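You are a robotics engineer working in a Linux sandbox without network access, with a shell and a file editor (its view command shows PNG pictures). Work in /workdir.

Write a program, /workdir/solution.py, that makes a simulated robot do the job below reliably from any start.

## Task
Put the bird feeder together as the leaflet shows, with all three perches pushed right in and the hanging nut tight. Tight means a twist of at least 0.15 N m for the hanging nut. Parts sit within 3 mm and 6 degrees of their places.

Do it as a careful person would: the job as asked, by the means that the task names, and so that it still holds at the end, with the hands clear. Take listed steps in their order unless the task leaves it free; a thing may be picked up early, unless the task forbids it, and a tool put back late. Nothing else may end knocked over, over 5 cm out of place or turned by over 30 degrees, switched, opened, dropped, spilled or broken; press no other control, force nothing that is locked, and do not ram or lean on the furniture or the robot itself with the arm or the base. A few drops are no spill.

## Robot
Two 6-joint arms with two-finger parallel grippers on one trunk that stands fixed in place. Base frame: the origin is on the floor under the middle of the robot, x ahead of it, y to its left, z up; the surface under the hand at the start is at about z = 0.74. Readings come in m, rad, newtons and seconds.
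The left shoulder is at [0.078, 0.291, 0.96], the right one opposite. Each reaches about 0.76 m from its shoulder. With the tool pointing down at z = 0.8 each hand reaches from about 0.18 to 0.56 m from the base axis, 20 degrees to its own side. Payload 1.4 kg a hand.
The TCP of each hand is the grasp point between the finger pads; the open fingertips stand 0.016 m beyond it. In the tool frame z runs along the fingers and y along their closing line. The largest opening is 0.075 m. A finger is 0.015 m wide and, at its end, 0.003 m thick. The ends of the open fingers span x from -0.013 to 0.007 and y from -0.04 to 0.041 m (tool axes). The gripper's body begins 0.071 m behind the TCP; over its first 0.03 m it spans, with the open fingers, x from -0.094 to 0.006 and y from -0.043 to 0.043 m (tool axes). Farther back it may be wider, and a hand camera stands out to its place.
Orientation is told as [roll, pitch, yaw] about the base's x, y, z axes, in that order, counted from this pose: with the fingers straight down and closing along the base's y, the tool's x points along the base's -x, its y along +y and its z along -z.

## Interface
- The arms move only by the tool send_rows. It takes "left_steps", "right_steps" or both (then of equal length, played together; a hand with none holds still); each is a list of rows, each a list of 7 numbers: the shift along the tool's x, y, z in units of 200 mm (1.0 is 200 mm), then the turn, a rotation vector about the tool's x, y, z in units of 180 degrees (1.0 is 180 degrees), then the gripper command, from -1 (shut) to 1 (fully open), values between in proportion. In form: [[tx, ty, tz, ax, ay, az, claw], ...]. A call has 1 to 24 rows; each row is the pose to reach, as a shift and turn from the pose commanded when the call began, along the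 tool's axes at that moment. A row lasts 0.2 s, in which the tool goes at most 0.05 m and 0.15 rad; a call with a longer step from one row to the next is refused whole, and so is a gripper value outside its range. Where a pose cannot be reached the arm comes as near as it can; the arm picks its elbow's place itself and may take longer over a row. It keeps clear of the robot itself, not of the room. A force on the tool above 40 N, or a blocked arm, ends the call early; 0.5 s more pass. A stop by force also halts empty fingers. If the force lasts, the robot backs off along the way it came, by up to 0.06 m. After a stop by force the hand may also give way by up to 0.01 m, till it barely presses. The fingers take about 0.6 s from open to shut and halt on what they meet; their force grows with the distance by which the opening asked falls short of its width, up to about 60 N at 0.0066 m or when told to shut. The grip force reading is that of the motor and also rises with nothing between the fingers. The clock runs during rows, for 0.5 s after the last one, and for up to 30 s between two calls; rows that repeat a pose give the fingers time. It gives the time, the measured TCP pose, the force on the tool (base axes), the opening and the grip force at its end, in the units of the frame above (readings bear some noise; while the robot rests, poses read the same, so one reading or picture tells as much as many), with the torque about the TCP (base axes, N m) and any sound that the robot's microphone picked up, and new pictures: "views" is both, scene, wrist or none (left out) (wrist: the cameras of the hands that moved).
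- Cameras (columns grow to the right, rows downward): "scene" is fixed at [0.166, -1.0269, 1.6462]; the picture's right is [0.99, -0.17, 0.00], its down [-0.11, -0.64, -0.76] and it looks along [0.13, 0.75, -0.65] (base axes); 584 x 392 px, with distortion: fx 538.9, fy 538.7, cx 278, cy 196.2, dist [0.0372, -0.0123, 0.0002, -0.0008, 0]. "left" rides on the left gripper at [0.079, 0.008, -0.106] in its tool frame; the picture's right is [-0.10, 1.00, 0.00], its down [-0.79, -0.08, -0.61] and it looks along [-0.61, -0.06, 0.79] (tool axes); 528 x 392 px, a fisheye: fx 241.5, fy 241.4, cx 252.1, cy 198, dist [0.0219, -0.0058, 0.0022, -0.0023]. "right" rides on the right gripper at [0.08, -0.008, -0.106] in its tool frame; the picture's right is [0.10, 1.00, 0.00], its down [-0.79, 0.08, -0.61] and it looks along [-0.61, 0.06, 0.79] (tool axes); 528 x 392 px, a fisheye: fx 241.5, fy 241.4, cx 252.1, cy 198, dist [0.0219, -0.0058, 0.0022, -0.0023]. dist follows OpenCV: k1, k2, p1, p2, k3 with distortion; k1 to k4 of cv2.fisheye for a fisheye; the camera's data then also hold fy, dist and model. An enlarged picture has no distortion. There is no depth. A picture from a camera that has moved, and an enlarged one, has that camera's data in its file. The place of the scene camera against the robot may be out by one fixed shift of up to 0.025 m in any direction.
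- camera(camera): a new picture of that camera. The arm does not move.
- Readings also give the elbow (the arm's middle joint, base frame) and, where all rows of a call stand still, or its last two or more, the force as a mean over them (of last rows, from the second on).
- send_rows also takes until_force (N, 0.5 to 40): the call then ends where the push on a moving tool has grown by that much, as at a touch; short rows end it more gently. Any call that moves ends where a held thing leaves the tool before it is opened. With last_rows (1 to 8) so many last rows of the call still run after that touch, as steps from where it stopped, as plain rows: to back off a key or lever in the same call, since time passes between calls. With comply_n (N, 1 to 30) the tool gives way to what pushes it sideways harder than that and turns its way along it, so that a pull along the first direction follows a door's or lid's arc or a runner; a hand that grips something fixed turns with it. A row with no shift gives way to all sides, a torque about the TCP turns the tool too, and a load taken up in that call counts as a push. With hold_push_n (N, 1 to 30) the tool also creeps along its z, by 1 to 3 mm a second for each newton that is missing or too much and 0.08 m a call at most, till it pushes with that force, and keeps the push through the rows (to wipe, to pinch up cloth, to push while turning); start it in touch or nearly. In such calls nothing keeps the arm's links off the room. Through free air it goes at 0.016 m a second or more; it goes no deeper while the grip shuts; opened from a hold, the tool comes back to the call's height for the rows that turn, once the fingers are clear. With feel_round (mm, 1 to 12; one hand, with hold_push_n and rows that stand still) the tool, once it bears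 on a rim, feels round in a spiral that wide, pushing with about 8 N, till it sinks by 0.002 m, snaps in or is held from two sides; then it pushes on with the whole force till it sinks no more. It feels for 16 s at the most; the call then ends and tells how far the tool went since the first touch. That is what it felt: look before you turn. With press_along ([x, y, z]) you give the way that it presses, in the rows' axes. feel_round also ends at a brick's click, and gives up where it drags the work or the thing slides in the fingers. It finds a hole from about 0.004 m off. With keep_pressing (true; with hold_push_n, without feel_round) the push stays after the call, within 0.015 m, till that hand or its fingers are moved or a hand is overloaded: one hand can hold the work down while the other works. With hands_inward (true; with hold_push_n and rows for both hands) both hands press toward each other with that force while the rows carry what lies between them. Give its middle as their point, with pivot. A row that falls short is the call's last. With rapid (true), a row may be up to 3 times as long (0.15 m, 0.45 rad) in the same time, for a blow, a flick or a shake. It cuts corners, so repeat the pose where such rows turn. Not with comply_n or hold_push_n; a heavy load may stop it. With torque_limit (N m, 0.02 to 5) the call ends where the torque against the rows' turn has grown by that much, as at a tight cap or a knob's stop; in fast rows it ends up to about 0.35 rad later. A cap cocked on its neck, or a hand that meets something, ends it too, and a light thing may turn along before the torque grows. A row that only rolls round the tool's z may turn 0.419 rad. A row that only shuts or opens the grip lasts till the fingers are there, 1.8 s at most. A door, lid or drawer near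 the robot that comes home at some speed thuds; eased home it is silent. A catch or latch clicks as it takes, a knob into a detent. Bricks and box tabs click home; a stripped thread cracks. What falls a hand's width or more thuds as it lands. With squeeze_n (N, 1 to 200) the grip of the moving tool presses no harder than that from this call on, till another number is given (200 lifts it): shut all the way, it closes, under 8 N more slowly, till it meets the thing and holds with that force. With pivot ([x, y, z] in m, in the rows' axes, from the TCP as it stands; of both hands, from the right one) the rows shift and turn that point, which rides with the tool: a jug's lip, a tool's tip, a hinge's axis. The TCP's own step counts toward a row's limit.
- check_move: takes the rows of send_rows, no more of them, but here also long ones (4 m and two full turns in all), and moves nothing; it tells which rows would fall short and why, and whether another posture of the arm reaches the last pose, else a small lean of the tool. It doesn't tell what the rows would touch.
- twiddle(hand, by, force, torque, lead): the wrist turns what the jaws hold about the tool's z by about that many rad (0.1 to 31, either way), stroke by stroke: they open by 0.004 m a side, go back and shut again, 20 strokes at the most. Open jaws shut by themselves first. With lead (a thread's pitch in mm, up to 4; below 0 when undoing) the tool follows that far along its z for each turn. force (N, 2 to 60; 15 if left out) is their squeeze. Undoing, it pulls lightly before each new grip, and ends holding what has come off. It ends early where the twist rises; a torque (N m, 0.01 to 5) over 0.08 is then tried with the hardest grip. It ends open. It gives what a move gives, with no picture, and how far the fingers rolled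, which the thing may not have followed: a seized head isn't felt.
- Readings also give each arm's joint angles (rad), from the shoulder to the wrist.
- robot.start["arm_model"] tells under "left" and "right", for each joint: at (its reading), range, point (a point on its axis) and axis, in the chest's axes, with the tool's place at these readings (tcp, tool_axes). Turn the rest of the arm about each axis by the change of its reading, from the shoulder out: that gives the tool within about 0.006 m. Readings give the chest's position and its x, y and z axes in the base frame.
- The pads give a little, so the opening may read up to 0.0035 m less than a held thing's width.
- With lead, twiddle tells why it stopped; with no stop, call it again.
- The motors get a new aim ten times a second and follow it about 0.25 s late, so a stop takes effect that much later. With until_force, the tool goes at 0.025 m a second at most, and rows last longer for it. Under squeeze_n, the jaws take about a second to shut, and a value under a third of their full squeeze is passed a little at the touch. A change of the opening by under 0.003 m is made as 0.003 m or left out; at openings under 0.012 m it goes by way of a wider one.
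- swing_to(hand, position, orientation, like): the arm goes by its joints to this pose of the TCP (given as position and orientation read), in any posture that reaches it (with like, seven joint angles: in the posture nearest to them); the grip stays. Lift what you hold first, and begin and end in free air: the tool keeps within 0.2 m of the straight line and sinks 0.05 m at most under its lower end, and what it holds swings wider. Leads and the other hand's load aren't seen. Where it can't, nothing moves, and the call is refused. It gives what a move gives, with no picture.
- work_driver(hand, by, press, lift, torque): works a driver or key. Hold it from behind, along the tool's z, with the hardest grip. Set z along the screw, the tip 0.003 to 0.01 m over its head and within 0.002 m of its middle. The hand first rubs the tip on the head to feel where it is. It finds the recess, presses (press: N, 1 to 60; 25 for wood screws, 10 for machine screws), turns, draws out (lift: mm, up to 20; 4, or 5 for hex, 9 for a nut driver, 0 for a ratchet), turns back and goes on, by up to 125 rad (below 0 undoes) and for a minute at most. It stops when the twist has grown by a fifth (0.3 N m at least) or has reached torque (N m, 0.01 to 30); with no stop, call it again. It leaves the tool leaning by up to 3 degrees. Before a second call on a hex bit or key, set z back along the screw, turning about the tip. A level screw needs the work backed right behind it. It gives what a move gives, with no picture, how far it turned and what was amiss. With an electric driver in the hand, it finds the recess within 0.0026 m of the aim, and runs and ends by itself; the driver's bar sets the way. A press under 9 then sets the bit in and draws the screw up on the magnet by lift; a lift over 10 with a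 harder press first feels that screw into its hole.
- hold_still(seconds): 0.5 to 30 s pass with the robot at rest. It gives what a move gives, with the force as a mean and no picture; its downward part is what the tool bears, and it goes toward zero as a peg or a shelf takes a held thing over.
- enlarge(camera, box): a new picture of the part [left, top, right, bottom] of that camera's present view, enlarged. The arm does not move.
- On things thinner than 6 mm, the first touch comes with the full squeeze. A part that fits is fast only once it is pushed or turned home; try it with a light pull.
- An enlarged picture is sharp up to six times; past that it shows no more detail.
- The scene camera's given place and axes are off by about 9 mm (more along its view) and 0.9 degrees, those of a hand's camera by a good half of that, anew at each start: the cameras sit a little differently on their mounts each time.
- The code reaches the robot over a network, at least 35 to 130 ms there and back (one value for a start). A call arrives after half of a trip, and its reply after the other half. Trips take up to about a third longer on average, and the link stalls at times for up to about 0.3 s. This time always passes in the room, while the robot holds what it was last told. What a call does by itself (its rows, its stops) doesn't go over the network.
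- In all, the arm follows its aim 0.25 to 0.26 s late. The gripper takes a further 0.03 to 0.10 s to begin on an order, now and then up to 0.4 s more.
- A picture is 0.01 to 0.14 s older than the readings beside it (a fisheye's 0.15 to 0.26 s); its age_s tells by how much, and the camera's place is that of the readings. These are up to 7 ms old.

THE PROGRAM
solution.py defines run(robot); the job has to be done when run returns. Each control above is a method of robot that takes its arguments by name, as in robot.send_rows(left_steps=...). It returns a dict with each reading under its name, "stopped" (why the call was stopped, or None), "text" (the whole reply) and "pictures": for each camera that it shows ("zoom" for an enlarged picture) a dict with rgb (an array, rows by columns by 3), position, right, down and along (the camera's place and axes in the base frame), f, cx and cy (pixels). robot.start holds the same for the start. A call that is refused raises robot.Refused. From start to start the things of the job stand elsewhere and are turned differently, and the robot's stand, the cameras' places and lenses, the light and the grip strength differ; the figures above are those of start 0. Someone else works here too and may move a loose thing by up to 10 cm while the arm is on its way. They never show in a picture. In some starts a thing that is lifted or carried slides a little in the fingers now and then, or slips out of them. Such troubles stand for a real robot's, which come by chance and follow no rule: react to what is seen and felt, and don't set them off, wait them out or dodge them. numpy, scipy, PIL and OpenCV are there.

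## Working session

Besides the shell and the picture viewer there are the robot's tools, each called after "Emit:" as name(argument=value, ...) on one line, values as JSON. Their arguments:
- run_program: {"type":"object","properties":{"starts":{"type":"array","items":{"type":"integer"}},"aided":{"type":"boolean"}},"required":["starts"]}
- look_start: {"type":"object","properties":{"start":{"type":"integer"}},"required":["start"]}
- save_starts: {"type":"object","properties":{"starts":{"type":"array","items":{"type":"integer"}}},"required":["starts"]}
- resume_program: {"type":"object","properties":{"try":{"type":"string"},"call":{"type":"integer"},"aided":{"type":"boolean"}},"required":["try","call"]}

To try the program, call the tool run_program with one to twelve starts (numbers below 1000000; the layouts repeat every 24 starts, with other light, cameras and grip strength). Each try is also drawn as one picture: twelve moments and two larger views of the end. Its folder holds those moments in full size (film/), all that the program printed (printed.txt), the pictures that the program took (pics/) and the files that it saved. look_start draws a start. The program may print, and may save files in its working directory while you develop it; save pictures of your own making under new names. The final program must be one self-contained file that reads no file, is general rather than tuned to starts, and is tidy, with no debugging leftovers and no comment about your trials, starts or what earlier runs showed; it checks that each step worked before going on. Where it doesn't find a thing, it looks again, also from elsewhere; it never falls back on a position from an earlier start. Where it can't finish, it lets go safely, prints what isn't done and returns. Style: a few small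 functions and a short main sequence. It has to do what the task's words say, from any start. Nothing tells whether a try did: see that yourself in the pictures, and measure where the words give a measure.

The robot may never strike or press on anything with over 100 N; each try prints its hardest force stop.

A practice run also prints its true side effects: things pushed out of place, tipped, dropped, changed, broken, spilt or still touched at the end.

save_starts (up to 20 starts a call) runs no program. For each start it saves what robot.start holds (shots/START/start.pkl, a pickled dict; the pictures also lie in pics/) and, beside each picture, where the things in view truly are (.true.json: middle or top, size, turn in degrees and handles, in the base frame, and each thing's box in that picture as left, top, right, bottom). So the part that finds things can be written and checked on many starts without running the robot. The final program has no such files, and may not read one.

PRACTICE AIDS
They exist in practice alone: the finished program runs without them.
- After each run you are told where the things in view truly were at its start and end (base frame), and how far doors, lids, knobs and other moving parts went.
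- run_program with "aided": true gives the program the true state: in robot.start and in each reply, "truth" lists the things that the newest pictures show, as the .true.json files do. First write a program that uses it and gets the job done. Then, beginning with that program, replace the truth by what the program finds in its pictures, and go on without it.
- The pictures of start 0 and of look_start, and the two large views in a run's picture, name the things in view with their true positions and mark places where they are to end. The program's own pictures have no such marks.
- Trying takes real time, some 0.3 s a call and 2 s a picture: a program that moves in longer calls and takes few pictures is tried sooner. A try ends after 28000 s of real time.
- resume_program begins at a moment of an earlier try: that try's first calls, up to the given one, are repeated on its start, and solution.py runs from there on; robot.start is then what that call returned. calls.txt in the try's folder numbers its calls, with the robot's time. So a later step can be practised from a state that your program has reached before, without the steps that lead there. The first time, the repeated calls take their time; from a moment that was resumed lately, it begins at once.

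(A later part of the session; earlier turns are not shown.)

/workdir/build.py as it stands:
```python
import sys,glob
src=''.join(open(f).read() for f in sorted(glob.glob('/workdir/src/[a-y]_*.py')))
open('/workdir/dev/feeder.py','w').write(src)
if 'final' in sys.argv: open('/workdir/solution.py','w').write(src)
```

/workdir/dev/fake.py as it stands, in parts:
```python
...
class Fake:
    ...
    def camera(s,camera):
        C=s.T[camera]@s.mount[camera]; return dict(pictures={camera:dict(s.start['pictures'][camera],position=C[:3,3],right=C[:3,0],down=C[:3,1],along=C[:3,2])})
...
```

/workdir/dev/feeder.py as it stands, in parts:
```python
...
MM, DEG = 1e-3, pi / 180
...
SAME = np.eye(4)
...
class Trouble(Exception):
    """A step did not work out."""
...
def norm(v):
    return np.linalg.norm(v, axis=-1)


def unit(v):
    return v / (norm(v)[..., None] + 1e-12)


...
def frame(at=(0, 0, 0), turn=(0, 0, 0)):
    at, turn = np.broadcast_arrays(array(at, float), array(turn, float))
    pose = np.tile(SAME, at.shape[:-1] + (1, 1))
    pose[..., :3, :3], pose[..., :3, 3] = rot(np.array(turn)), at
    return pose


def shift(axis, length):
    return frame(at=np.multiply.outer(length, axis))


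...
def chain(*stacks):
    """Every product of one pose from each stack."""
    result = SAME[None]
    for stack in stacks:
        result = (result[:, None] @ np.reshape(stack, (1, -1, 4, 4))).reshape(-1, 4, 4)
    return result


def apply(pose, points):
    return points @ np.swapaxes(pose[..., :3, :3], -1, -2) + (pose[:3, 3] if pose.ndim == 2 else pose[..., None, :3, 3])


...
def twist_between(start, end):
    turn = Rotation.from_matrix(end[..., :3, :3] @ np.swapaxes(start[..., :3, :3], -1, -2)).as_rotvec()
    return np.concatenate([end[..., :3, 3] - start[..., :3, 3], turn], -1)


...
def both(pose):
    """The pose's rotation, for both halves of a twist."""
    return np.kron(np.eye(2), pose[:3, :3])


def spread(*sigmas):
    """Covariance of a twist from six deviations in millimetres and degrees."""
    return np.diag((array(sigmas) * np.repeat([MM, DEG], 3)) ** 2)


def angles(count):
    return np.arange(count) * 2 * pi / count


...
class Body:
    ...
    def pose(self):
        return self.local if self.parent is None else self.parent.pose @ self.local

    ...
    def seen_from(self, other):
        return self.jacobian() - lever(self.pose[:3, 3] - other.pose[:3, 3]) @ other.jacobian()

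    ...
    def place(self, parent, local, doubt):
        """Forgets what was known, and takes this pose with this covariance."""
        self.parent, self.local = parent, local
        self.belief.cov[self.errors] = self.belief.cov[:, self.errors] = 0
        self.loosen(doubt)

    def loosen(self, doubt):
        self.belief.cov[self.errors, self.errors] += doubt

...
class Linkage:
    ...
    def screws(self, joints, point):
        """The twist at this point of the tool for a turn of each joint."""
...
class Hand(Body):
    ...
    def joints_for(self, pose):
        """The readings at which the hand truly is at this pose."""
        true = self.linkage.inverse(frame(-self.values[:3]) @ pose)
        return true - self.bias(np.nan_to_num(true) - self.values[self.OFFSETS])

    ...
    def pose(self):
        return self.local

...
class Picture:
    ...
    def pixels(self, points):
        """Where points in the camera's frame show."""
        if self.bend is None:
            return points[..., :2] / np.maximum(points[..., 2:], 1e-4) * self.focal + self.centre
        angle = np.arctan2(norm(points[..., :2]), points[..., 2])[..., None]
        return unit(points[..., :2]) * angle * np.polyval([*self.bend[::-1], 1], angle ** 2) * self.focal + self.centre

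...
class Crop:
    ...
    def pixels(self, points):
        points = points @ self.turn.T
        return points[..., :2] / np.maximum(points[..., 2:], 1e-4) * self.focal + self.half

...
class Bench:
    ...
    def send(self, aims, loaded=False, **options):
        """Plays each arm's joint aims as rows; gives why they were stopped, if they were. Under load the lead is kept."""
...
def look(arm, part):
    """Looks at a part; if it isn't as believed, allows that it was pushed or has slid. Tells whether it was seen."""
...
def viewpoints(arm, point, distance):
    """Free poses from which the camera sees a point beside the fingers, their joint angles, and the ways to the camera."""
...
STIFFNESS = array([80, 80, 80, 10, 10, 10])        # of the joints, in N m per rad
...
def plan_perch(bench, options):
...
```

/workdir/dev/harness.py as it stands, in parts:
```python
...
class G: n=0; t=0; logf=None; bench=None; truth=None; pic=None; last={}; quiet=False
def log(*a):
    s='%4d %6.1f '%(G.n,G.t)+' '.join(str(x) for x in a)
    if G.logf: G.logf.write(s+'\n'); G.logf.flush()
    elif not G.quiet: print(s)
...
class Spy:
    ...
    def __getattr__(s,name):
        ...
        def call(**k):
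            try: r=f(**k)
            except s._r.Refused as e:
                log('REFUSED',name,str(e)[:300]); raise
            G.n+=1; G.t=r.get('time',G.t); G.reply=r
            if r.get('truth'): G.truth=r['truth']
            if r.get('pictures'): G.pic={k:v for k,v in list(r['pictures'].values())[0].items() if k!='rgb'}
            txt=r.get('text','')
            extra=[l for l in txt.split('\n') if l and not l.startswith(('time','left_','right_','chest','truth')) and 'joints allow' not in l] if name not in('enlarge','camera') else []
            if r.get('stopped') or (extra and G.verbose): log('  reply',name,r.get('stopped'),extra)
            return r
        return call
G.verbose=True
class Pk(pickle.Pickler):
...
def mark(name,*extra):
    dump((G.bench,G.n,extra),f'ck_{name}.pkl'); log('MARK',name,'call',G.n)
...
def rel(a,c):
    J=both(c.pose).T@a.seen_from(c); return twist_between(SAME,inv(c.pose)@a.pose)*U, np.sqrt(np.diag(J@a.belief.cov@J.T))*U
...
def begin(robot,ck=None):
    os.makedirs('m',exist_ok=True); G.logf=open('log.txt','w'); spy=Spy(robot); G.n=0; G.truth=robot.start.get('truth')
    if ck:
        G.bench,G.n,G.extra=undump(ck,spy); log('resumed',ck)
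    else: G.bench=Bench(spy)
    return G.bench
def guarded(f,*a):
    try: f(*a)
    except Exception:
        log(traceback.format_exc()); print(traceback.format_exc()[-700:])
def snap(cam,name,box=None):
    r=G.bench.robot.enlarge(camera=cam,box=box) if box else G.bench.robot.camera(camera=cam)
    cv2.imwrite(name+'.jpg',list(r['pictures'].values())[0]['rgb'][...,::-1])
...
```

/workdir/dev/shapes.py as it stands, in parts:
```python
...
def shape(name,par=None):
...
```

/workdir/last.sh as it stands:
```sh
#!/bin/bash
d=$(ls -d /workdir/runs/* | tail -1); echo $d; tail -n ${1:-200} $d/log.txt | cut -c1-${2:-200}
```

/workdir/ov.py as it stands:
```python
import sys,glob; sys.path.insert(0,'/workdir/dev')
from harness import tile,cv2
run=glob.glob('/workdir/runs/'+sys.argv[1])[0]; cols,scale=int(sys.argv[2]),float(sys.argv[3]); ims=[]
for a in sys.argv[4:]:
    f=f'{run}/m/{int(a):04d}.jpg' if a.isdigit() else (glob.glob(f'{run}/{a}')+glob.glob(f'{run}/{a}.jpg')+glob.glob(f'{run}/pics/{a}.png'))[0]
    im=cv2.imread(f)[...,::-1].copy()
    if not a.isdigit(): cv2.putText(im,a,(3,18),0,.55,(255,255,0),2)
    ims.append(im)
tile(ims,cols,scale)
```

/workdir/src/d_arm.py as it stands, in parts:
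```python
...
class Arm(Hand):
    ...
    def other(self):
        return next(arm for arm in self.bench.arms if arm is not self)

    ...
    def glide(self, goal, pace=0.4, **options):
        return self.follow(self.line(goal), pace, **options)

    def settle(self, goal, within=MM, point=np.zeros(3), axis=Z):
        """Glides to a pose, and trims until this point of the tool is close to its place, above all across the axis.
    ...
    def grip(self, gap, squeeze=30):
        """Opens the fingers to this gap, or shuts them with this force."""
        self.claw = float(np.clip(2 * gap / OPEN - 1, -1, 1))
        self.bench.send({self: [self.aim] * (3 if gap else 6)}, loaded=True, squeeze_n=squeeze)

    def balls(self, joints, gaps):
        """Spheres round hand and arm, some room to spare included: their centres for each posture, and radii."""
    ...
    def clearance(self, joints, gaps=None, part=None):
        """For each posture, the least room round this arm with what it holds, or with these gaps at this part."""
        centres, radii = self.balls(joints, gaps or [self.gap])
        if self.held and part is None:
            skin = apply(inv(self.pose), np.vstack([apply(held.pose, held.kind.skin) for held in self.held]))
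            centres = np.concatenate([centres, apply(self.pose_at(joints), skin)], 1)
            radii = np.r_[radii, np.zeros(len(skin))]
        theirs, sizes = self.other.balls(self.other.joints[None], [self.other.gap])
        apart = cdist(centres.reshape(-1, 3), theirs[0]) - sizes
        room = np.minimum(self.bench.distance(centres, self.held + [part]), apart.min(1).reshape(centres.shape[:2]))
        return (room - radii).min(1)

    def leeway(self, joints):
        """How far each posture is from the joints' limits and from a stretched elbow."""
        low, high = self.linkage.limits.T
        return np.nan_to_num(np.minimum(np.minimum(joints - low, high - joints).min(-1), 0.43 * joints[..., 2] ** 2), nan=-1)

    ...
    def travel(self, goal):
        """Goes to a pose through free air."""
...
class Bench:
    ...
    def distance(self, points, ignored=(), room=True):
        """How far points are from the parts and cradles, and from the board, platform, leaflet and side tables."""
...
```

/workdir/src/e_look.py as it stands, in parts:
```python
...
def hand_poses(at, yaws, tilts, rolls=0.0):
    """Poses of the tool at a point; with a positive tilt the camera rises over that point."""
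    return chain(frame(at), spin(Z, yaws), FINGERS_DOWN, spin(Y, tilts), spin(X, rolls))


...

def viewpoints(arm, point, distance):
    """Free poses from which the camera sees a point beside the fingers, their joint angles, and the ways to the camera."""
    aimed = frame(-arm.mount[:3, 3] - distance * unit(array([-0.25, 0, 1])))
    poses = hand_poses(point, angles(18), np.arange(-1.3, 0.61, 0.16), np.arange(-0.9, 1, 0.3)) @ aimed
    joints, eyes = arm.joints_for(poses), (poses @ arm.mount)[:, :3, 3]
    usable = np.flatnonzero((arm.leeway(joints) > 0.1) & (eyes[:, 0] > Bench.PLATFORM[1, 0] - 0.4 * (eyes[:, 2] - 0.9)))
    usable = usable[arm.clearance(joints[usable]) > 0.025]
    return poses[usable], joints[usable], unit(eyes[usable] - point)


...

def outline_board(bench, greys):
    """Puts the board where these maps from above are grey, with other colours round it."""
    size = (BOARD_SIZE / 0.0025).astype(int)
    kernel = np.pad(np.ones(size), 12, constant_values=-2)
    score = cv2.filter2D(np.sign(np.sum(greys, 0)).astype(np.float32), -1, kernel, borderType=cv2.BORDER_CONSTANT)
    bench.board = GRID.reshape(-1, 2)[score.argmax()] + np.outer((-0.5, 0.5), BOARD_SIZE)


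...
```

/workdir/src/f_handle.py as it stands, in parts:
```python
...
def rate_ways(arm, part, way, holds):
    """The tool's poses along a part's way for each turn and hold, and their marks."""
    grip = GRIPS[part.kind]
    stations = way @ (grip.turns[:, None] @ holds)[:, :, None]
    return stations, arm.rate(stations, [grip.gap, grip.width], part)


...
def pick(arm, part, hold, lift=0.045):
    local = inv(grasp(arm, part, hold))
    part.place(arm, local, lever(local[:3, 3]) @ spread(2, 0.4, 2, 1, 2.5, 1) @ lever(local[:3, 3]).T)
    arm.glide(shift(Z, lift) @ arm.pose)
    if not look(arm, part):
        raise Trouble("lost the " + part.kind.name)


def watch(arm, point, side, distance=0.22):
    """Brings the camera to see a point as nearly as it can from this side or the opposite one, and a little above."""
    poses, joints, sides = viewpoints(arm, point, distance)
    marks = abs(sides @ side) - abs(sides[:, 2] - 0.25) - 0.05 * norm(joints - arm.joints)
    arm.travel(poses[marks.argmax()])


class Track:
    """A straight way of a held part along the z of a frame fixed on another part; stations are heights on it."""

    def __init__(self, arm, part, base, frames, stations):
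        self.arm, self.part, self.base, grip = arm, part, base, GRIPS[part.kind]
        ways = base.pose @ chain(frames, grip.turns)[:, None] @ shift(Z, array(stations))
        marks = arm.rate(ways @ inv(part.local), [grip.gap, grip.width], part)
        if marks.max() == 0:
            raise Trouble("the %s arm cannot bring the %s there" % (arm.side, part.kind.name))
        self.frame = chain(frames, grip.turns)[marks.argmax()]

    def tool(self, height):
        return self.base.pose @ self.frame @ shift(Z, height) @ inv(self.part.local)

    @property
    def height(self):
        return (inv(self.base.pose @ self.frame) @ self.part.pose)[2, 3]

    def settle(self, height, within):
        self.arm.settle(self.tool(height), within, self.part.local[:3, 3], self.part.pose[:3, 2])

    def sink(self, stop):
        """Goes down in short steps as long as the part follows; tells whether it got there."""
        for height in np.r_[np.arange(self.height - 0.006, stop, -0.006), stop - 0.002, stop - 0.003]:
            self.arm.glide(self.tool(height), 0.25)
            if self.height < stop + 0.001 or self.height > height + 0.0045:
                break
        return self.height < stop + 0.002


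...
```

```bash
cd /workdir; ./last.sh 90 200
```

```text
/workdir/runs/028_start9
 133    0.0 resumed /workdir/runs/022_start9/ck_collar_done.pkl
 135  230.8 5:0.5/-1.1/0.3
 142  238.6 5:3.2/0.5/0.7 4:0.8/0.4/1.0 1:1.0/-2.5/0.2 1:0.6/-1.9/0.3 1:1.4/0.7/1.0 3:0.8/-1.3/0.3 1:0.7/-1.2/0.6
 146  242.6 6:1.1/0.4/0.6 1:1.4/0.4/0.2 2:0.7/-1.3/0.4 1:0.7/-0.6/0.4
 154  250.7 3:1.9/2.1/0.7 3:2.2/0.9/0.6 2:3.3/-1.7/1.0 2:2.7/-1.5/1.0 2:1.5/0.4/0.8 2:1.3/0.6/0.8 2:1.1/0.8/0.7 1:0.6/0.8/0.8
 160  257.4 6:6.0/-1.8/0.6 5:0.8/0.0/0.6 1:1.3/0.5/0.6 2:1.4/0.6/0.5 1:1.1/-0.1/0.6 1:0.6/-0.2/0.6
 165  263.0 6:3.0/-0.1/0.5 3:0.7/-1.5/0.8 2:0.8/2.3/0.6 3:1.2/1.3/0.4 1:0.4/-0.1/0.5
 171  269.7 6:6.2/-0.4/0.7 5:1.8/2.0/0.4 3:2.7/2.5/0.5 2:0.7/-0.3/1.3 2:0.5/-0.1/1.3 1:0.2/0.7/1.1
 178  277.3 5:4.1/1.6/1.3 6:1.6/-0.3/0.4 2:1.1/-0.7/0.4 1:0.8/-0.7/0.2 1:1.0/-1.0/0.3 1:1.4/-0.4/0.5 1:0.2/0.1/0.6
 179  278.9 6:0.2/-0.3/0.3
 179  278.9 [3.39 9.92 9.78 7.37 7.82 6.64]
 188  290.5 5:1.4/-0.9/0.1 3:0.7/-0.8/0.4 1:1.2/-1.1/0.3 2:1.4/-0.8/0.3 2:1.4/-0.3/0.8 2:1.0/-0.5/0.7 2:0.9/-0.6/0.7 1:0.8/-0.7/0.5
 193  295.6 6:2.1/-1.3/0.8 3:0.7/2.1/0.2 3:0.5/1.8/0.6 1:0.5/1.3/0.6 1:0.4/1.3/0.6
 198  300.8 4:0.7/-2.1/1.1 2:0.6/1.5/1.0 1:1.2/0.9/0.9 1:0.5/-0.9/1.0 1:0.5/-0.5/0.9
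 203  305.9 5:1.6/-1.7/0.3 3:1.5/0.3/0.8 1:1.0/1.7/0.9 2:1.0/1.0/0.7 2:0.7/-0.8/0.4
 210  312.9 6:2.2/-1.2/0.4 3:1.5/-0.1/1.2 1:1.4/0.9/0.7 3:0.8/-0.5/0.8 1:0.8/-0.5/0.8 1:1.1/-0.5/0.4 1:0.7/-0.5/0.5
 216  319.6 6:1.3/0.7/0.3 1:0.6/0.8/1.0 1:0.6/0.8/1.2 1:0.6/0.7/1.1 1:0.8/0.7/1.1 4:0.0/-0.7/0.9
 220  324.2 4:0.5/-1.6/1.2 2:1.0/0.5/0.6 1:0.7/0.6/0.7 1:0.2/0.6/0.7
 224  328.8 6:2.5/0.6/0.2 2:1.1/0.4/0.2 1:0.7/0.5/0.7 1:0.2/0.5/0.7
 228  333.4 6:1.2/0.6/0.2 1:1.2/0.6/0.3 1:0.8/-0.2/0.5 1:0.3/0.0/0.6
 228  333.4 [ 3.69 11.74  9.2   5.98  7.45  7.62]
```

```bash
cd /workdir; python3 - <<'E'
import sys; sys.path.insert(0,'dev'); from ed import *
cut('src/d_arm.py','        theirs, sizes = self.other','    def leeway(','''        return (self.room(centres, self.held + [part]) - radii).min(1)

    def room(self, points, ignored):
        """How far points are from the other arm and from all else but these parts."""
        theirs, sizes = self.other.balls(self.other.joints[None], [self.other.gap])
        apart = (cdist(points.reshape(-1, 3), theirs[0]) - sizes).min(1).reshape(points.shape[:-1])
        return np.minimum(self.bench.distance(points, ignored), apart)

''')
cut('src/f_handle.py','def watch(','class Track','''def watch(arm, point, axis, distance=0.2, steep=0.25):
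    """Brings the camera to see a point freely, as nearly across this axis as it can, and this steeply from above."""
    poses, joints, sides = viewpoints(arm, point, distance)
    if not len(poses):
        raise Trouble("the %s arm finds no place to watch from" % arm.side)
    reach = np.linspace(0.04, 0.9 * distance, 8)
    open_view = (arm.room(point + sides[:, None] * reach[:, None], arm.other.held) / reach).min(1)
    marks = 4 * np.minimum(open_view, 0.25) - abs(sides @ axis) - 0.5 * abs(sides[:, 2] - steep)
    arm.travel(poses[np.argmax(marks - 0.05 * norm(joints - arm.joints))])


''')
sub('src/f_handle.py','''    arm.glide(shift(Z, lift) @ arm.pose)
''','''    arm.settle(shift(Z, lift) @ arm.pose, 3 * MM)
''')
E
python3 build.py; cat > solution.py <<'E'
import sys; sys.path.insert(0,'/workdir/dev')
from harness import *
def go(b):
    arm=b.right; holder=b.left; part,=arm.held; G.moves=False
    _,_,socket=plan_perch(b,[type('O',(),dict(arm=arm,best=lambda s,way:(rate_ways(arm,part,way,inv(part.local)[None])[1].max(),None)))()])[1:]
    t=Track(arm,part,b.collar,socket,[.06,.03]); S=b.collar.pose@socket
    arm.travel(t.tool(.075)); watch(holder,apply(S,Z*.05),S[:3,2],steep=.6)
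    look(holder,b.dish); look(holder,b.collar); t.settle(.054,1.5*MM); look(holder,part); look(holder,b.collar); look(arm,part)
    t.settle(.051,.8*MM); look(holder,part); log(twist_between(SAME,inv(b.collar.pose@t.frame)@part.pose)*U,rel(part,b.collar)[1]); mark('perch_before',t,socket)
    for h in (.046,.042,.038,.034):
        arm.glide(t.tool(h),.25); log('h',h,t.height,arm.force)
        b.dish.loosen(spread(1,1,0,0,0,1)); look(holder,part); look(holder,b.collar); log(b.dish.pose[:3,3]*1e3,twist_between(SAME,inv(b.collar.pose@t.frame)@part.pose)*U)
        if h==.042: mark('perch_in',t,socket)
def run(robot):
    b=begin(robot,'/workdir/runs/026_start9/ck_perch_held.pkl'); guarded(go,b)
E
```

```text
(no output)
```

Emit:
resume_program(try="026_start9", call=166)

```text
start 9: the program ran to its end; ended at 302 s after 2 calls; force stops 0; side effects: bf perch0 is still touched; picture: runs/029_start9/film.png
truly, at the start (base frame, m): feeder dish middle [0.296, 0.043, 0.84], turned 131.0 degrees; seed cone middle [0.241, 0.199, 0.762], turned -175.0 degrees; port collar middle [0.27, 0.307, 0.778], turned 85.0 degrees; perch middle [0.308, -0.151, 0.763], turned -90.0 degrees; perch middle [0.309, -0.211, 0.763], turned -90.0 degrees; perch middle [0.309, -0.271, 0.763], turned -90.0 degrees; seed tube middle [0.372, 0.2, 0.791], turned -163.0 degrees; feeder roof middle [0.461, -0.164, 0.765], turned -109.0 degrees; hanging nut middle [0.42, -0.306, 0.758], turned -112.0 degrees; bird feeder parts board middle [0.376, 0.019, 0.751], turned -90.0 degrees; bird feeder leaflet middle [0.71, 0.114, 0.873], turned -103.0 degrees
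truly, at the end (base frame, m): feeder dish middle [0.464, 0.032, 0.84], turned 25.0 degrees; port collar middle [0.47, 0.038, 0.792], turned 144.0 degrees; perch middle [0.493, -0.077, 0.795], turned 16.0 degrees; perch middle [0.309, -0.211, 0.763], turned -90.0 degrees; perch middle [0.309, -0.271, 0.763], turned -90.0 degrees; seed tube middle [0.372, 0.2, 0.791], turned -163.0 degrees; feeder roof middle [0.461, -0.164, 0.765], turned -109.0 degrees; hanging nut middle [0.42, -0.306, 0.758], turned -112.0 degrees; bird feeder parts board middle [0.376, 0.019, 0.751], turned -90.0 degrees; bird feeder leaflet middle [0.71, 0.114, 0.873], turned -103.0 degrees
Traceback (most recent call last):
  File "/workdir/dev/harness.py", line 82, in guarded
    try: f(*a)
         ~^^^^
  File "solution.py", line 7, in go
    arm.travel(t.tool(.075)); watch(holder,apply(S,Z*.05),S[:3,2],steep=.6)
                              ~~~~~^^^^^^^^^^^^^^^^^^^^^^^^^^^^^^^^^^^^^^^^
  File "/workdir/dev/feeder.py", line 1213, in watch
    raise Trouble("the %s arm finds no place to watch from" % arm.side)
feeder.Trouble: the left arm finds no place to watch from
```

```bash
cd /workdir; ./last.sh 90 200
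```

```text
/workdir/runs/029_start9
 166    0.0 resumed /workdir/runs/026_start9/ck_perch_held.pkl
 168  301.9 Traceback (most recent call last):
  File "/workdir/dev/harness.py", line 82, in guarded
    try: f(*a)
         ~^^^^
  File "solution.py", line 7, in go
    arm.travel(t.tool(.075)); watch(holder,apply(S,Z*.05),S[:3,2],steep=.6)
                              ~~~~~^^^^^^^^^^^^^^^^^^^^^^^^^^^^^^^^^^^^^^^^
  File "/workdir/dev/feeder.py", line 1213, in watch
    raise Trouble("the %s arm finds no place to watch from" % arm.side)
feeder.Trouble: the left arm finds no place to watch from
```

```bash
cd /workdir; python3 - <<'E'
import sys; sys.path.insert(0,'dev'); from ed import *
cut('src/e_look.py','def viewpoints(','def outline_board','''def watch(arm, point, prefer, distances=(0.19, 0.25, 0.32)):
    """Brings the camera to see a point past the fingers, from the free place that gets the best mark for its joint
    angles, the way to the camera and its distance. Tells whether there was such a place."""
    sights = unit(array([(-0.25, 0, 1), (-0.7, 0.65, 0.75), (-0.7, -0.65, 0.75)]))[:3 if arm.gap < 0.02 else 1]
    aimed = frame(-arm.mount[:3, 3] - np.multiply.outer(distances, sights))
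    poses = chain(hand_poses(point, angles(18), np.arange(-1.3, 0.61, 0.19), np.arange(-0.9, 1, 0.3)), aimed)
    joints, eyes = arm.joints_for(poses), (poses @ arm.mount)[:, :3, 3] - point
    marks = np.where(arm.leeway(joints) > 0.06, prefer(np.nan_to_num(joints), unit(eyes), norm(eyes)), -99)
    ranked = np.argsort(-marks)[:min((marks > -99).sum(), 1500)]
    sight_lines = point + eyes[ranked, None] * np.linspace(0.2, 0.9, 8)[:, None]
    open_view = (arm.room(sight_lines, arm.held + arm.other.held) / norm(sight_lines - point)).min(1, initial=0.25)
    marks = marks[ranked] + 5 * open_view
    ranked = ranked[np.argsort(-marks)[:(open_view > 0).sum()]]
    for batch in np.array_split(ranked, 10):
        free = batch[arm.clearance(joints[batch]) > 0.022] if len(batch) else []
        if len(free):
            arm.travel(poses[free[0]])
            return True
    return False


def watch_across(arm, point, axis, steep):
    """Brings the camera to see a point from close by, across this axis, and about this steeply from above."""
    return watch(arm, point, lambda joints, ways, distances: -abs(ways @ axis) - 0.5 * abs(ways[:, 2] - steep)
                 - 4 * distances - 0.05 * norm(joints - arm.joints))


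def watch_near(arm, point, pose):
    """Brings the camera to see a point from a posture close to that for this pose, so that their errors are alike."""
    near = arm.joints_for(pose)
    return watch(arm, point, lambda joints, ways, distances: -norm(joints - near) - 2 * distances)


def calibrate(arm):
    """Looks at the dish from postures far apart, which shows the errors of the arm's joints and camera."""
    dish, visited = arm.bench.dish, [arm.joints]

    def novelty(joints, ways, distances):
        return cdist(joints, visited).min(1) - 0.25 * norm(joints - arm.joints) - 9 * (ways[:, 2] < 0.6)

    for distance in (0.33, 0.33, 0.3, 0.3, 0.27, 0.27):
        if watch(arm, dish.pose[:3, 3] + 0.02 * Z, novelty, [distance]):
            visited.append(arm.joints)
            look(arm, dish)


''')
cut('src/f_handle.py','def watch(','class Track','')
sub('src/d_arm.py','''        apart = (cdist(points.reshape(-1, 3), theirs[0]) - sizes).min(1).reshape(points.shape[:-1])
''','''        apart = (cdist(points.reshape(-1, 3), theirs[0]) - sizes).min(1).reshape(points.shape[:-1])
''')
E
python3 build.py; cat > solution.py <<'E'
import sys; sys.path.insert(0,'/workdir/dev')
from harness import *
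def go(b):
    arm=b.right; holder=b.left; part,=arm.held; G.moves=False; holder.grip(0)
    _,_,socket=plan_perch(b,[type('O',(),dict(arm=arm,best=lambda s,way:(rate_ways(arm,part,way,inv(part.local)[None])[1].max(),None)))()])[1:]
    t=Track(arm,part,b.collar,socket,[.06,.03]); S=b.collar.pose@socket
    st=lambda:log(twist_between(SAME,inv(b.collar.pose@t.frame)@part.pose)*U,(np.sqrt(np.diag((J:=both(part.pose).T@part.seen_from(b.collar))@b.belief.cov@J.T))*U))
    t0=time.time(); watch_near(arm,b.collar.middle+.02*Z,t.tool(.05)); log('t',time.time()-t0,arm.joints-arm.joints_for(t.tool(.05))); look(arm,b.dish); look(arm,b.collar); look(arm,part)
    arm.travel(t.tool(.065)); t.settle(.054,1.5*MM); st(); log(watch_across(holder,apply(S,Z*.055),S[:3,2],.6))
    look(holder,b.dish); look(holder,b.collar); look(holder,part); st()
    t.settle(.051,.8*MM); look(holder,part); st(); mark('perch_before',t,socket)
    for h in (.046,.042,.038,.034):
        arm.glide(t.tool(h),.25); log('h',h,t.height,arm.force)
        b.dish.loosen(spread(1,1,0,0,0,1)); look(holder,part); look(holder,b.collar); st(); log(b.dish.pose[:3,3]*1e3)
        if h==.042: mark('perch_in',t,socket)
def run(robot):
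    b=begin(robot,'/workdir/runs/026_start9/ck_perch_held.pkl'); guarded(go,b)
E
```

```text
(no output)
```

Emit:
resume_program(try="026_start9", call=166)

```text
start 9: the program ran to its end; ended at 301 s after 2 calls; force stops 0; side effects: none; picture: runs/030_start9/film.png
truly, at the start (base frame, m): feeder dish middle [0.296, 0.043, 0.84], turned 131.0 degrees; seed cone middle [0.241, 0.199, 0.762], turned -175.0 degrees; port collar middle [0.27, 0.307, 0.778], turned 85.0 degrees; perch middle [0.308, -0.151, 0.763], turned -90.0 degrees; perch middle [0.309, -0.211, 0.763], turned -90.0 degrees; perch middle [0.309, -0.271, 0.763], turned -90.0 degrees; seed tube middle [0.372, 0.2, 0.791], turned -163.0 degrees; feeder roof middle [0.461, -0.164, 0.765], turned -109.0 degrees; hanging nut middle [0.42, -0.306, 0.758], turned -112.0 degrees; bird feeder parts board middle [0.376, 0.019, 0.751], turned -90.0 degrees; bird feeder leaflet middle [0.71, 0.114, 0.873], turned -103.0 degrees
truly, at the end (base frame, m): feeder dish middle [0.464, 0.032, 0.84], turned 25.0 degrees; port collar middle [0.47, 0.038, 0.792], turned 144.0 degrees; perch middle [0.307, -0.152, 0.763], turned -90.0 degrees; perch middle [0.309, -0.211, 0.763], turned -90.0 degrees; perch middle [0.309, -0.271, 0.763], turned -90.0 degrees; seed tube middle [0.372, 0.2, 0.791], turned -163.0 degrees; feeder roof middle [0.461, -0.164, 0.765], turned -109.0 degrees; hanging nut middle [0.42, -0.306, 0.758], turned -112.0 degrees; bird feeder parts board middle [0.376, 0.019, 0.751], turned -90.0 degrees
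nts-arm.joints_for(t.tool(.05))); look(arm,b.dish); look(arm,b.collar); look(arm,part)
                    ~~~~~~~~~~^^^^^^^^^^^^^^^^^^^^^^^^^^^^^^^^^^^^^^^
  File "/workdir/dev/feeder.py", line 1088, in watch_near
    return watch(arm, point, lambda joints, ways, distances: -norm(joints - near) - 2 * distances)
  File "/workdir/dev/feeder.py", line 1074, in watch
    arm.travel(poses[free[0]])
    ~~~~~~~~~~^^^^^^^^^^^^^^^^
  File "/workdir/dev/feeder.py", line 870, in travel
    raise Trouble("the %s arm was stopped: %s" % (self.side, stopped))
feeder.Trouble: the right arm was stopped: stopped in row 3 (right hand): the held thing left the tool; the commanded pose is now the measured one
```

```bash
cd /workdir; ./last.sh 90 200
```

```text
/workdir/runs/030_start9
 166    0.0 resumed /workdir/runs/026_start9/ck_perch_held.pkl
 168  301.2   reply send_rows stopped in row 3 (right hand): the held thing left the tool; the commanded pose is now the measured one ['stopped in row 3 (right hand): the held thing left the tool; the
 168  301.2 Traceback (most recent call last):
  File "/workdir/dev/harness.py", line 82, in guarded
    try: f(*a)
         ~^^^^
  File "solution.py", line 8, in go
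    t0=time.time(); watch_near(arm,b.collar.middle+.02*Z,t.tool(.05)); log('t',time.time()-t0,arm.joints-arm.joints_for(t.tool(.05))); look(arm,b.dish); look(arm,b.collar); look(arm,part)
                    ~~~~~~~~~~^^^^^^^^^^^^^^^^^^^^^^^^^^^^^^^^^^^^^^^
  File "/workdir/dev/feeder.py", line 1088, in watch_near
    return watch(arm, point, lambda joints, ways, distances: -norm(joints - near) - 2 * distances)
  File "/workdir/dev/feeder.py", line 1074, in watch
    arm.travel(poses[free[0]])
    ~~~~~~~~~~^^^^^^^^^^^^^^^^
  File "/workdir/dev/feeder.py", line 870, in travel
    raise Trouble("the %s arm was stopped: %s" % (self.side, stopped))
feeder.Trouble: the right arm was stopped: stopped in row 3 (right hand): the held thing left the tool; the commanded pose is now the measured one
```

```bash
cd /workdir; tail -n 4 runs/030_start9/calls.txt | cut -c1-600; grep -n "left the tool" runs/*/log.txt | cut -c1-150; ls runs/030_start9 runs/030_start9/film
```

```text
165 294.8 s send_rows
166 294.9 s enlarge
167 299.8 s send_rows
168 301.2 s send_rows
runs/030_start9/log.txt:2: 168  301.2   reply send_rows stopped in row 3 (right hand): the held thing left the tool; the commanded pose is now the mea
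runs/030_start9/log.txt:17:feeder.Trouble: the right arm was stopped: stopped in row 3 (right hand): the held thing left the tool; the commanded pose 
runs/030_start9:
calls.txt
film
film.png
log.txt
m
pics
printed.txt
solution.py

runs/030_start9/film:
00_295s.png
01_295s.png
02_295s.png
03_295s.png
04_295s.png
05_295s.png
06_301s.png
07_301s.png
08_301s.png
09_301s.png
10_301s.png
11_301s.png
```

View /workdir/runs/026_start9/m/0166.jpg

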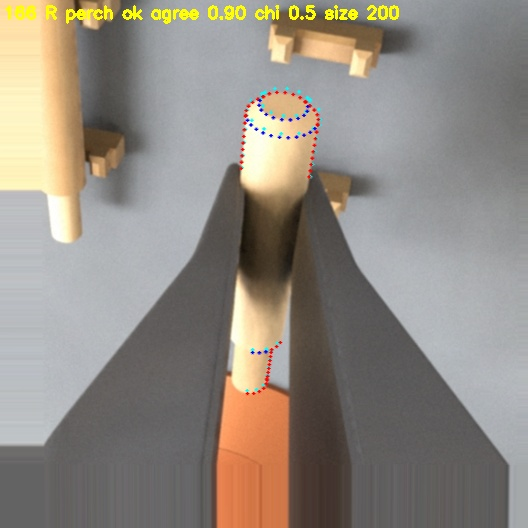

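```bash
cd /workdir; python3 - <<'E'
import sys; sys.path.insert(0,'dev'); from ed import *
sub('dev/harness.py',"            if r.get('stopped') or","            if G.gaps and name=='send_rows': log('   gaps',[(r[h+'_finger_gap'],r[h+'_gripper_force']) for h in('left','right')])\n            if r.get('stopped') or","G.verbose=True","G.verbose=True; G.gaps=False")
sub('solution.py','G.moves=False;','G.moves=False; G.gaps=True;')
E
```

```text
(no output)
```

Emit:
resume_program(try="026_start9", call=166)

```text
start 9: the program ran to its end; ended at 333 s after 28 calls; force stops 0; side effects: bf perch0 is still touched; picture: runs/031_start9/film.png
truly, at the start (base frame, m): feeder dish middle [0.296, 0.043, 0.84], turned 131.0 degrees; seed cone middle [0.241, 0.199, 0.762], turned -175.0 degrees; port collar middle [0.27, 0.307, 0.778], turned 85.0 degrees; perch middle [0.308, -0.151, 0.763], turned -90.0 degrees; perch middle [0.309, -0.211, 0.763], turned -90.0 degrees; perch middle [0.309, -0.271, 0.763], turned -90.0 degrees; seed tube middle [0.372, 0.2, 0.791], turned -163.0 degrees; feeder roof middle [0.461, -0.164, 0.765], turned -109.0 degrees; hanging nut middle [0.42, -0.306, 0.758], turned -112.0 degrees; bird feeder parts board middle [0.376, 0.019, 0.751], turned -90.0 degrees; bird feeder leaflet middle [0.71, 0.114, 0.873], turned -103.0 degrees
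truly, at the end (base frame, m): feeder dish middle [0.464, 0.032, 0.84], turned 25.0 degrees; port collar middle [0.47, 0.039, 0.792], turned 145.0 degrees; perch middle [0.494, -0.03, 0.787], turned 25.0 degrees; perch middle [0.309, -0.211, 0.763], turned -90.0 degrees; perch middle [0.309, -0.271, 0.763], turned -90.0 degrees; seed tube middle [0.372, 0.2, 0.791], turned -163.0 degrees; feeder roof middle [0.461, -0.164, 0.765], turned -109.0 degrees; hanging nut middle [0.42, -0.306, 0.758], turned -112.0 degrees; bird feeder parts board middle [0.376, 0.019, 0.751], turned -90.0 degrees; bird feeder leaflet middle [0.71, 0.114, 0.873], turned -103.0 degrees
```

```bash
cd /workdir; ./last.sh 90 200
```

```text
/workdir/runs/031_start9
 166    0.0 resumed /workdir/runs/026_start9/ck_perch_held.pkl
 167  299.8    gaps [(0.0, 30.1), (0.0105, 51.9)]
 168  305.0    gaps [(0.0, 30.0), (0.0105, 51.6)]
 169  307.2    gaps [(0.0, 30.7), (0.0105, 51.8)]
 169  307.2 t 9.73407506942749 [ 0.23 -0.24 -0.05  0.27 -0.07  0.08]
 170  307.2 see R dish ok agree 0.85 chi 16.9 size 200 [ 3.2  2.5 -3.5  0.1  0.6  1.5] 0.4s
 171  307.2 see R collar ok agree 0.59 chi 18.1 size 200 [ 0.2  0.3  1.  -0.2  0.1  3.4] 0.6s
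 172  307.2 see R perch ok agree 0.94 chi 0.4 size 200 [ 0.2  0.1 -0.  -0.   0.  -0.2] 0.2s
 173  313.2    gaps [(0.0, 29.9), (0.0105, 51.9)]
 174  314.2    gaps [(0.0, 30.0), (0.0105, 52.2)]
 175  315.2    gaps [(0.0, 30.1), (0.0105, 51.5)]
 176  316.2    gaps [(0.0, 29.9), (0.0105, 51.3)]
 176  316.2 [ 0.08  0.59 54.44  0.02  0.16 -0.25] [0.99 1.31 1.11 0.39 0.35 0.96]
 177  320.7    gaps [(0.0, 30.1), (0.0105, 52.4)]
 177  320.7 True
 178  320.7 see L dish ok agree 0.83 chi 11.1 size 120 [-5.7  0.7 -2.4  0.   0.3  0. ] 0.3s
 179  320.7 see L collar ok agree 0.58 chi 28.0 size 200 [-1.7 -0.3  2.4  0.   0.   1.2] 0.9s
 180  320.7 see L perch ok agree 0.85 chi 1.7 size 176 [ 0.2 -0.9  1.1 -0.  -0.1 -0.2] 0.3s
 180  320.7 [-0.16  0.66 55.43  0.78 -0.29 -0.09] [0.54 0.54 0.47 0.3  0.28 0.94]
 181  323.7    gaps [(0.0, 30.2), (0.0105, 52.0)]
 182  323.7 see L perch ok agree 0.92 chi 2.5 size 178 [ 1.  -0.7  0.3  0.  -0.  -0.1] 0.3s
 182  323.7 [-0.23 -0.29 51.6  -0.34  0.61 -0.13] [0.52 0.55 0.49 0.28 0.27 0.94]
 182  323.7 MARK perch_before call 182
 183  325.1    gaps [(0.0, 29.2), (0.0105, 52.0)]
 183  325.1 h 0.046 0.045785847676900665 [-1.1 -0.9  0.3]
 184  325.1 see L perch ok agree 0.94 chi 0.5 size 182 [ 0.6 -0.3 -0.4  0.   0.  -0.1] 0.2s
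 185  325.1 see L collar ok agree 0.82 chi 10.3 size 200 [-2.3  0.5  0.6  0.2  0.1  2.5] 0.8s
 185  325.1 [-0.38 -2.08 46.62  2.28 -1.17 -0.06] [0.57 0.6  0.48 0.32 0.27 0.94]
 185  325.1 [468.4   24.27 748.99]
 186  328.2    gaps [(0.0, 30.1), (0.0105, 52.0)]
 186  328.2 h 0.042 0.0412318533779745 [-1.6 -1.6 -0.3]
 187  328.2 see L perch ok agree 0.95 chi 0.6 size 184 [ 0.7 -0.4 -0.1  0.  -0.  -0.1] 0.3s
 188  328.2 see L collar ok agree 0.81 chi 2.6 size 200 [-1.1  0.5  0.3  0.1  0.1  0.9] 0.7s
 188  328.2 [ 0.4  -0.17 42.1   1.   -0.52  0.02] [0.57 0.59 0.49 0.3  0.26 0.94]
 188  328.2 [467.95  24.73 748.99]
 188  328.2 MARK perch_in call 188
 189  330.6    gaps [(0.0, 29.9), (0.0105, 51.7)]
 189  330.6 h 0.038 0.037249307878228555 [-1.9 -2.   0.8]
 190  330.6 see L perch ok agree 0.93 chi 0.8 size 188 [ 0.7  0.1  0.1  0.1 -0.  -0.1] 0.2s
 191  330.6 see L collar ok agree 0.81 chi 1.1 size 200 [-0.4  0.3  0.3  0.1  0.1  0.3] 0.6s
 191  330.6 [ 0.44 -0.24 37.46 -0.13 -0.18  0.02] [0.56 0.58 0.5  0.3  0.26 0.94]
 191  330.6 [467.92  24.93 748.99]
 192  332.8    gaps [(0.0, 29.7), (0.0105, 52.1)]
 192  332.8 h 0.034 0.031989502517710405 [-1.4 -0.9  0.5]
 193  332.8 see L perch ok agree 0.93 chi 0.5 size 190 [ 0.2  0.1 -0.3  0.   0.  -0. ] 0.1s
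 194  332.8 see L collar ok agree 0.79 chi 0.9 size 200 [-0.5 -0.2  0.3  0.   0.1  0. ] 0.8s
 194  332.8 [-0.08  0.22 31.83 -0.4  -0.06  0.02] [0.55 0.58 0.5  0.3  0.26 0.94]
 194  332.8 [467.89  24.77 748.99]
```

```bash
cd /workdir; python3 ov.py '031*' 3 .75 171 179 180 185 193 194
```

```text
(no output)
```

View /workdir/pics/m.png

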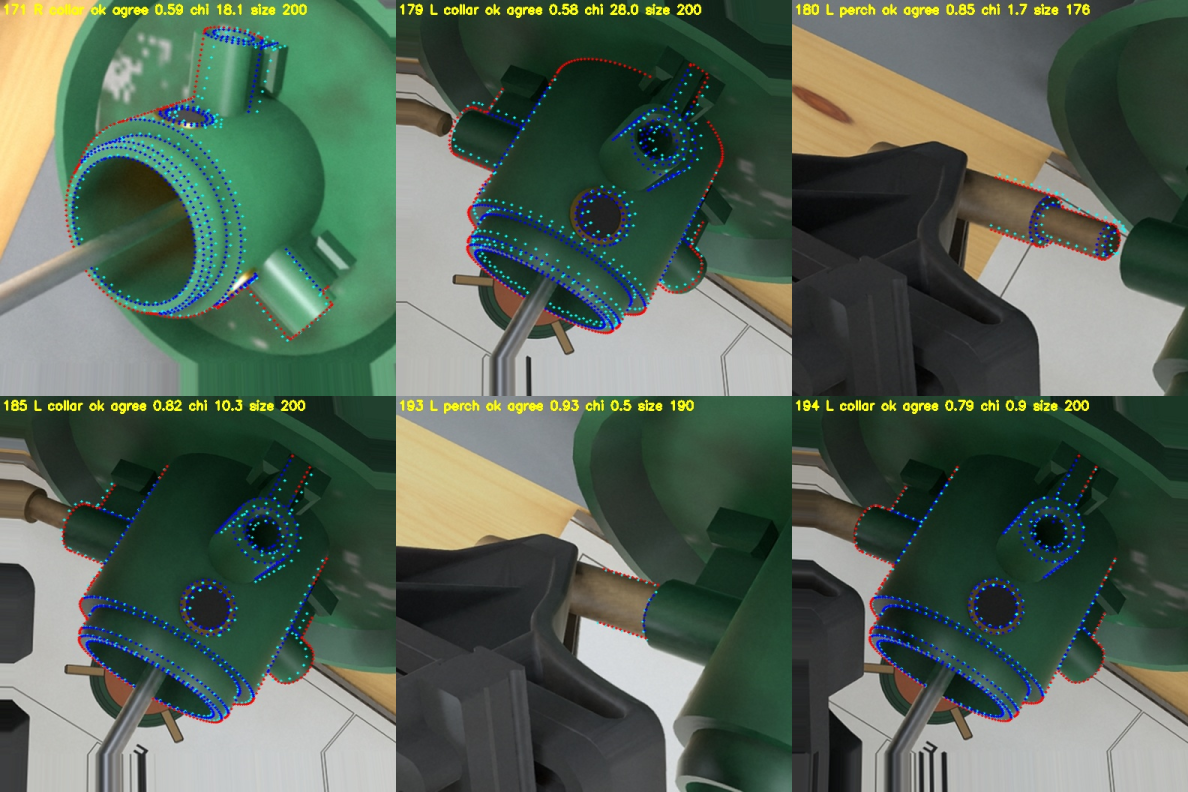

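```bash
cd /workdir; cat > solution.py <<'E'
import sys; sys.path.insert(0,'/workdir/dev')
from harness import *
def go(b):
    t,socket=G.extra; arm=b.right; holder=b.left; part,=arm.held; G.moves=False
    def st(): log(twist_between(SAME,inv(b.collar.pose@t.frame)@part.pose)*U,b.dish.pose[:3,3]*1e3,G.reply.get('right_force'))
    arm.glide(t.tool(.034),.25); st(); arm.glide(t.tool(.031),.25); st(); mark('perch_deep',t,socket)
    q=arm.joints; base=arm.aim; push=-(part.pose[:3,2]); tau=arm.linkage.screws(q,part.local[:3,3])[:,:3]@push; log('tau',tau)
    for f in (1,2,3,4,6,8,0):
        aim=base+f*tau/STIFFNESS; b.send({arm:np.linspace(arm.aim,aim,5)[[1,2,3,4,4]]},True); log('F',f,arm.force,arm.force@push,(arm.joints-q)*1e3); st()
        b.dish.loosen(spread(1,1,0,0,0,1)); part.loosen(spread(.5,.5,.5,.5,.5,.5)); look(holder,part); look(holder,b.collar); st()
def run(robot):
    b=begin(robot,'/workdir/runs/031_start9/ck_perch_in.pkl'); guarded(go,b)
E
```

```text
(no output)
```

Emit:
resume_program(try="031_start9", call=188)

```text
start 9: the program ran to its end; ended at 352 s after 29 calls; force stops 0; side effects: bf perch0 is still touched; picture: runs/032_start9/film.png
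truly, at the start (base frame, m): feeder dish middle [0.296, 0.043, 0.84], turned 131.0 degrees; seed cone middle [0.241, 0.199, 0.762], turned -175.0 degrees; port collar middle [0.27, 0.307, 0.778], turned 85.0 degrees; perch middle [0.308, -0.151, 0.763], turned -90.0 degrees; perch middle [0.309, -0.211, 0.763], turned -90.0 degrees; perch middle [0.309, -0.271, 0.763], turned -90.0 degrees; seed tube middle [0.372, 0.2, 0.791], turned -163.0 degrees; feeder roof middle [0.461, -0.164, 0.765], turned -109.0 degrees; hanging nut middle [0.42, -0.306, 0.758], turned -112.0 degrees; bird feeder parts board middle [0.376, 0.019, 0.751], turned -90.0 degrees; bird feeder leaflet middle [0.71, 0.114, 0.873], turned -103.0 degrees
truly, at the end (base frame, m): feeder dish middle [0.464, 0.032, 0.84], turned 25.0 degrees; port collar middle [0.469, 0.04, 0.792], turned 145.0 degrees; perch middle [0.492, -0.028, 0.787], turned 25.0 degrees; perch middle [0.309, -0.211, 0.763], turned -90.0 degrees; perch middle [0.309, -0.271, 0.763], turned -90.0 degrees; seed tube middle [0.372, 0.2, 0.791], turned -163.0 degrees; feeder roof middle [0.461, -0.164, 0.765], turned -109.0 degrees; hanging nut middle [0.42, -0.306, 0.758], turned -112.0 degrees; bird feeder parts board middle [0.376, 0.019, 0.751], turned -90.0 degrees; bird feeder leaflet middle [0.71, 0.114, 0.873], turned -103.0 degrees
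```

```bash
cd /workdir; ./last.sh 90 200
```

```text
/workdir/runs/032_start9
 188    0.0 resumed /workdir/runs/031_start9/ck_perch_in.pkl
 189  329.8 [ 0.58 -0.11 32.48 -0.31  0.05  0.12] [467.95  24.73 748.99] [-0.3, -1.7, -0.3]
 190  330.8 [-0.21  0.64 29.99 -0.28 -0.11  0.03] [467.95  24.73 748.99] [-0.8, -0.4, -0.3]
 190  330.8 MARK perch_deep call 190
 190  330.8 tau [ 0.51 -0.03 -0.07 -0.04 -0.18  0.  ]
 191  332.4 F 1 [ 0.  -2.2  0.9] -2.010639708652105 [ 2.13 -0.04 -2.27  4.08 -1.8   1.25]
 191  332.4 [-0.48  0.49 28.59 -0.35  0.04 -0.09] [467.95  24.73 748.99] [0.0, -2.2, 0.9]
 192  332.4 see L perch NO agree 0.00 chi 0.2 size 192 [ 0.1 -0.2  0.3 -0.1 -0.1 -0. ] 0.2s
 193  332.4 see L perch NO agree 0.15 chi 4.8 size 173 [ 2.6  2.3  6.8 -5.6 -2.6  3. ] 0.2s
 194  332.4 see L collar ok agree 0.76 chi 1.3 size 200 [-0.8  0.8  0.2  0.1  0.1 -0.1] 0.6s
 194  332.4 [-0.4   0.58 29.38 -0.41  0.05 -0.09] [467.55  25.43 748.99] None
 195  335.5 F 2 [-0.3 -2.4 -1.5] -2.04666167698065 [ 2.9  -0.44 -3.5   6.6  -3.46  0.82]
 195  335.5 [-0.67  0.56 28.7  -0.5   0.15 -0.15] [467.55  25.43 748.99] [-0.3, -2.4, -1.5]
 196  335.5 see L perch NO agree 0.00 chi 0.2 size 192 [ 0.  -0.3  0.2 -0.1 -0.  -0.1] 0.1s
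 197  335.5 see L perch NO agree 0.18 chi 4.8 size 174 [ 2.7  3.4  6.1 -6.  -2.8  3.6] 0.2s
 198  335.5 see L collar ok agree 0.77 chi 0.4 size 200 [-0.4  0.1  0.2 -0.   0.1 -0. ] 0.7s
 198  335.5 [-0.63  0.61 28.91 -0.51  0.16 -0.14] [467.42  25.61 748.99] None
 199  338.6 F 3 [ 1.3 -2.5  0.4] -2.817420808069313 [ 3.31 -0.5  -3.68  6.62 -4.84  2.31]
 199  338.6 [-0.71  0.64 28.44 -0.47  0.26 -0.15] [467.42  25.61 748.99] [1.3, -2.5, 0.4]
 200  338.6 see L perch NO agree 0.00 chi 0.5 size 193 [ 0.  -0.7  0.4 -0.2 -0.1 -0.2] 0.2s
 201  338.6 see L perch NO agree 0.00 chi 18.9 size 172 [ 4.9 13.5 10.8  2.6  1.2  1.4] 0.2s
 202  338.6 see L collar ok agree 0.77 chi 0.4 size 200 [-0.3  0.1  0.3 -0.   0.   0. ] 0.7s
 202  338.6 [-0.69  0.68 28.68 -0.47  0.26 -0.15] [467.29  25.81 748.99] None
 203  341.8 F 4 [ 0.7 -3.8 -0.4] -3.744997275601945 [ 4.72 -0.   -7.74 12.13 -4.29  3.42]
 203  341.8 [-0.88  0.96 28.   -0.48  0.25 -0.26] [467.29  25.81 748.99] [0.7, -3.8, -0.4]
 204  341.8 see L perch NO agree 0.00 chi 0.1 size 193 [-0.  -0.2  0.1 -0.1 -0.  -0.1] 0.2s
 205  341.8 see L perch NO agree 0.47 chi 6.3 size 172 [ 3.  -1.1 10.  -1.4 -0.7  0.1] 0.2s
 206  341.8 see L collar ok agree 0.76 chi 0.2 size 200 [-0.3  0.   0.  -0.1  0.1 -0. ] 0.7s
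 206  341.8 [-0.82  1.07 28.14 -0.49  0.26 -0.25] [467.12  25.89 748.99] None
 207  345.0 F 6 [ 1.4 -5.8 -0.1] -5.857976263196473 [ 5.09 -0.13 -5.2   7.56 -7.17  2.49]
 207  345.0 [-0.78  0.9  27.44 -0.58  0.44 -0.16] [467.12  25.89 748.99] [1.4, -5.8, -0.1]
 208  345.0 see L perch NO agree 0.00 chi 0.2 size 193 [-0.  -0.6  0.3 -0.1 -0.1 -0.1] 0.2s
 209  345.0 see L perch NO agree 0.36 chi 6.4 size 172 [ 3.1 -1.1  9.9 -2.5 -1.2 -0.7] 0.2s
 210  345.0 see L collar ok agree 0.78 chi 0.4 size 200 [-0.   0.1  0.1 -0.1  0.   0. ] 0.6s
 210  345.0 [-0.84  0.76 27.62 -0.56  0.44 -0.15] [467.17  26.12 748.99] None
 211  348.1 F 8 [ 2.6 -7.   0.2] -7.449810529224644 [ 6.36  0.14 -8.37 11.24 -9.34  3.05]
 211  348.1 [-1.11  1.08 26.51 -0.63  0.59 -0.22] [467.17  26.12 748.99] [2.6, -7.0, 0.2]
 212  348.1 see L perch NO agree 0.00 chi 0.3 size 194 [-0.2 -0.8  0.1 -0.1 -0.  -0.2] 0.1s
 213  348.1 see L perch NO agree 0.18 chi 4.7 size 173 [ 2.8  2.1  7.9 -3.7 -1.8  1.4] 0.2s
 214  348.1 see L collar ok agree 0.80 chi 0.4 size 200 [-0.3  0.1  0.  -0.1  0.   0. ] 0.5s
 214  348.1 [-1.06  1.18 26.8  -0.63  0.59 -0.22] [466.95  26.33 748.99] None
 215  351.0 F 0 [-0.7 -0.1  0.3] 0.19608605049734568 [ 1.93 -0.47 -5.71 13.3   2.97  1.95]
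 215  351.0 [-0.41  0.41 31.43 -0.35 -0.25 -0.33] [466.95  26.33 748.99] [-0.7, -0.1, 0.3]
 216  351.0 see L perch ok agree 0.94 chi 0.5 size 192 [ 0.4 -0.5 -0.9  0.3  0.1  0. ] 0.3s
 217  351.0 see L collar ok agree 0.77 chi 1.0 size 200 [ 0.  -0.3 -0.2  0.1  0.1 -0.1] 0.5s
 217  351.0 [ 0.24  0.35 31.58 -0.36  0.02 -0.35] [467.    25.9  748.99] None
```

```bash
cd /workdir; cat >> dev/harness.py <<'E'
def zoom(arm,P,name,half=44):
    u=arm.lens.pixels(apply(inv(arm.camera.pose),P)); u=np.clip(u,half,arm.lens.size-half-1); snap(arm.side,name,np.r_[u-half,u+half].astype(int).tolist())
E
cat > solution.py <<'E'
import sys; sys.path.insert(0,'/workdir/dev')
from harness import *
def go(b):
    t,socket=G.extra; arm=b.right; holder=b.left; part,=arm.held; G.moves=False
    def st(*a): log(*a,twist_between(SAME,inv(b.collar.pose@t.frame)@part.pose)*U,arm.force@push)
    q=arm.joints; base=arm.aim; push=-(part.pose[:3,2]); tau=arm.linkage.screws(q,part.local[:3,3])[:,:3]@push
    for k,f in enumerate((2,8,-3,0,6,10,12,14,2,-3)):
        aim=base+f*tau/STIFFNESS; b.send({arm:np.linspace(arm.aim,aim,6)[[1,2,3,4,5,5]]},True); st('F',f)
        zoom(holder,apply(b.collar.pose@socket,Z*.048),'z%d'%k)
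        if f>9:
            b.dish.loosen(spread(2,2,0,0,0,1)); look(holder,b.collar); log(b.dish.pose[:3,3]*1e3)
            if t.height<.015 or norm(arm.joints-q)>.15: break
def run(robot):
    b=begin(robot,'/workdir/runs/032_start9/ck_perch_deep.pkl'); guarded(go,b)
E
```

```text
(no output)
```

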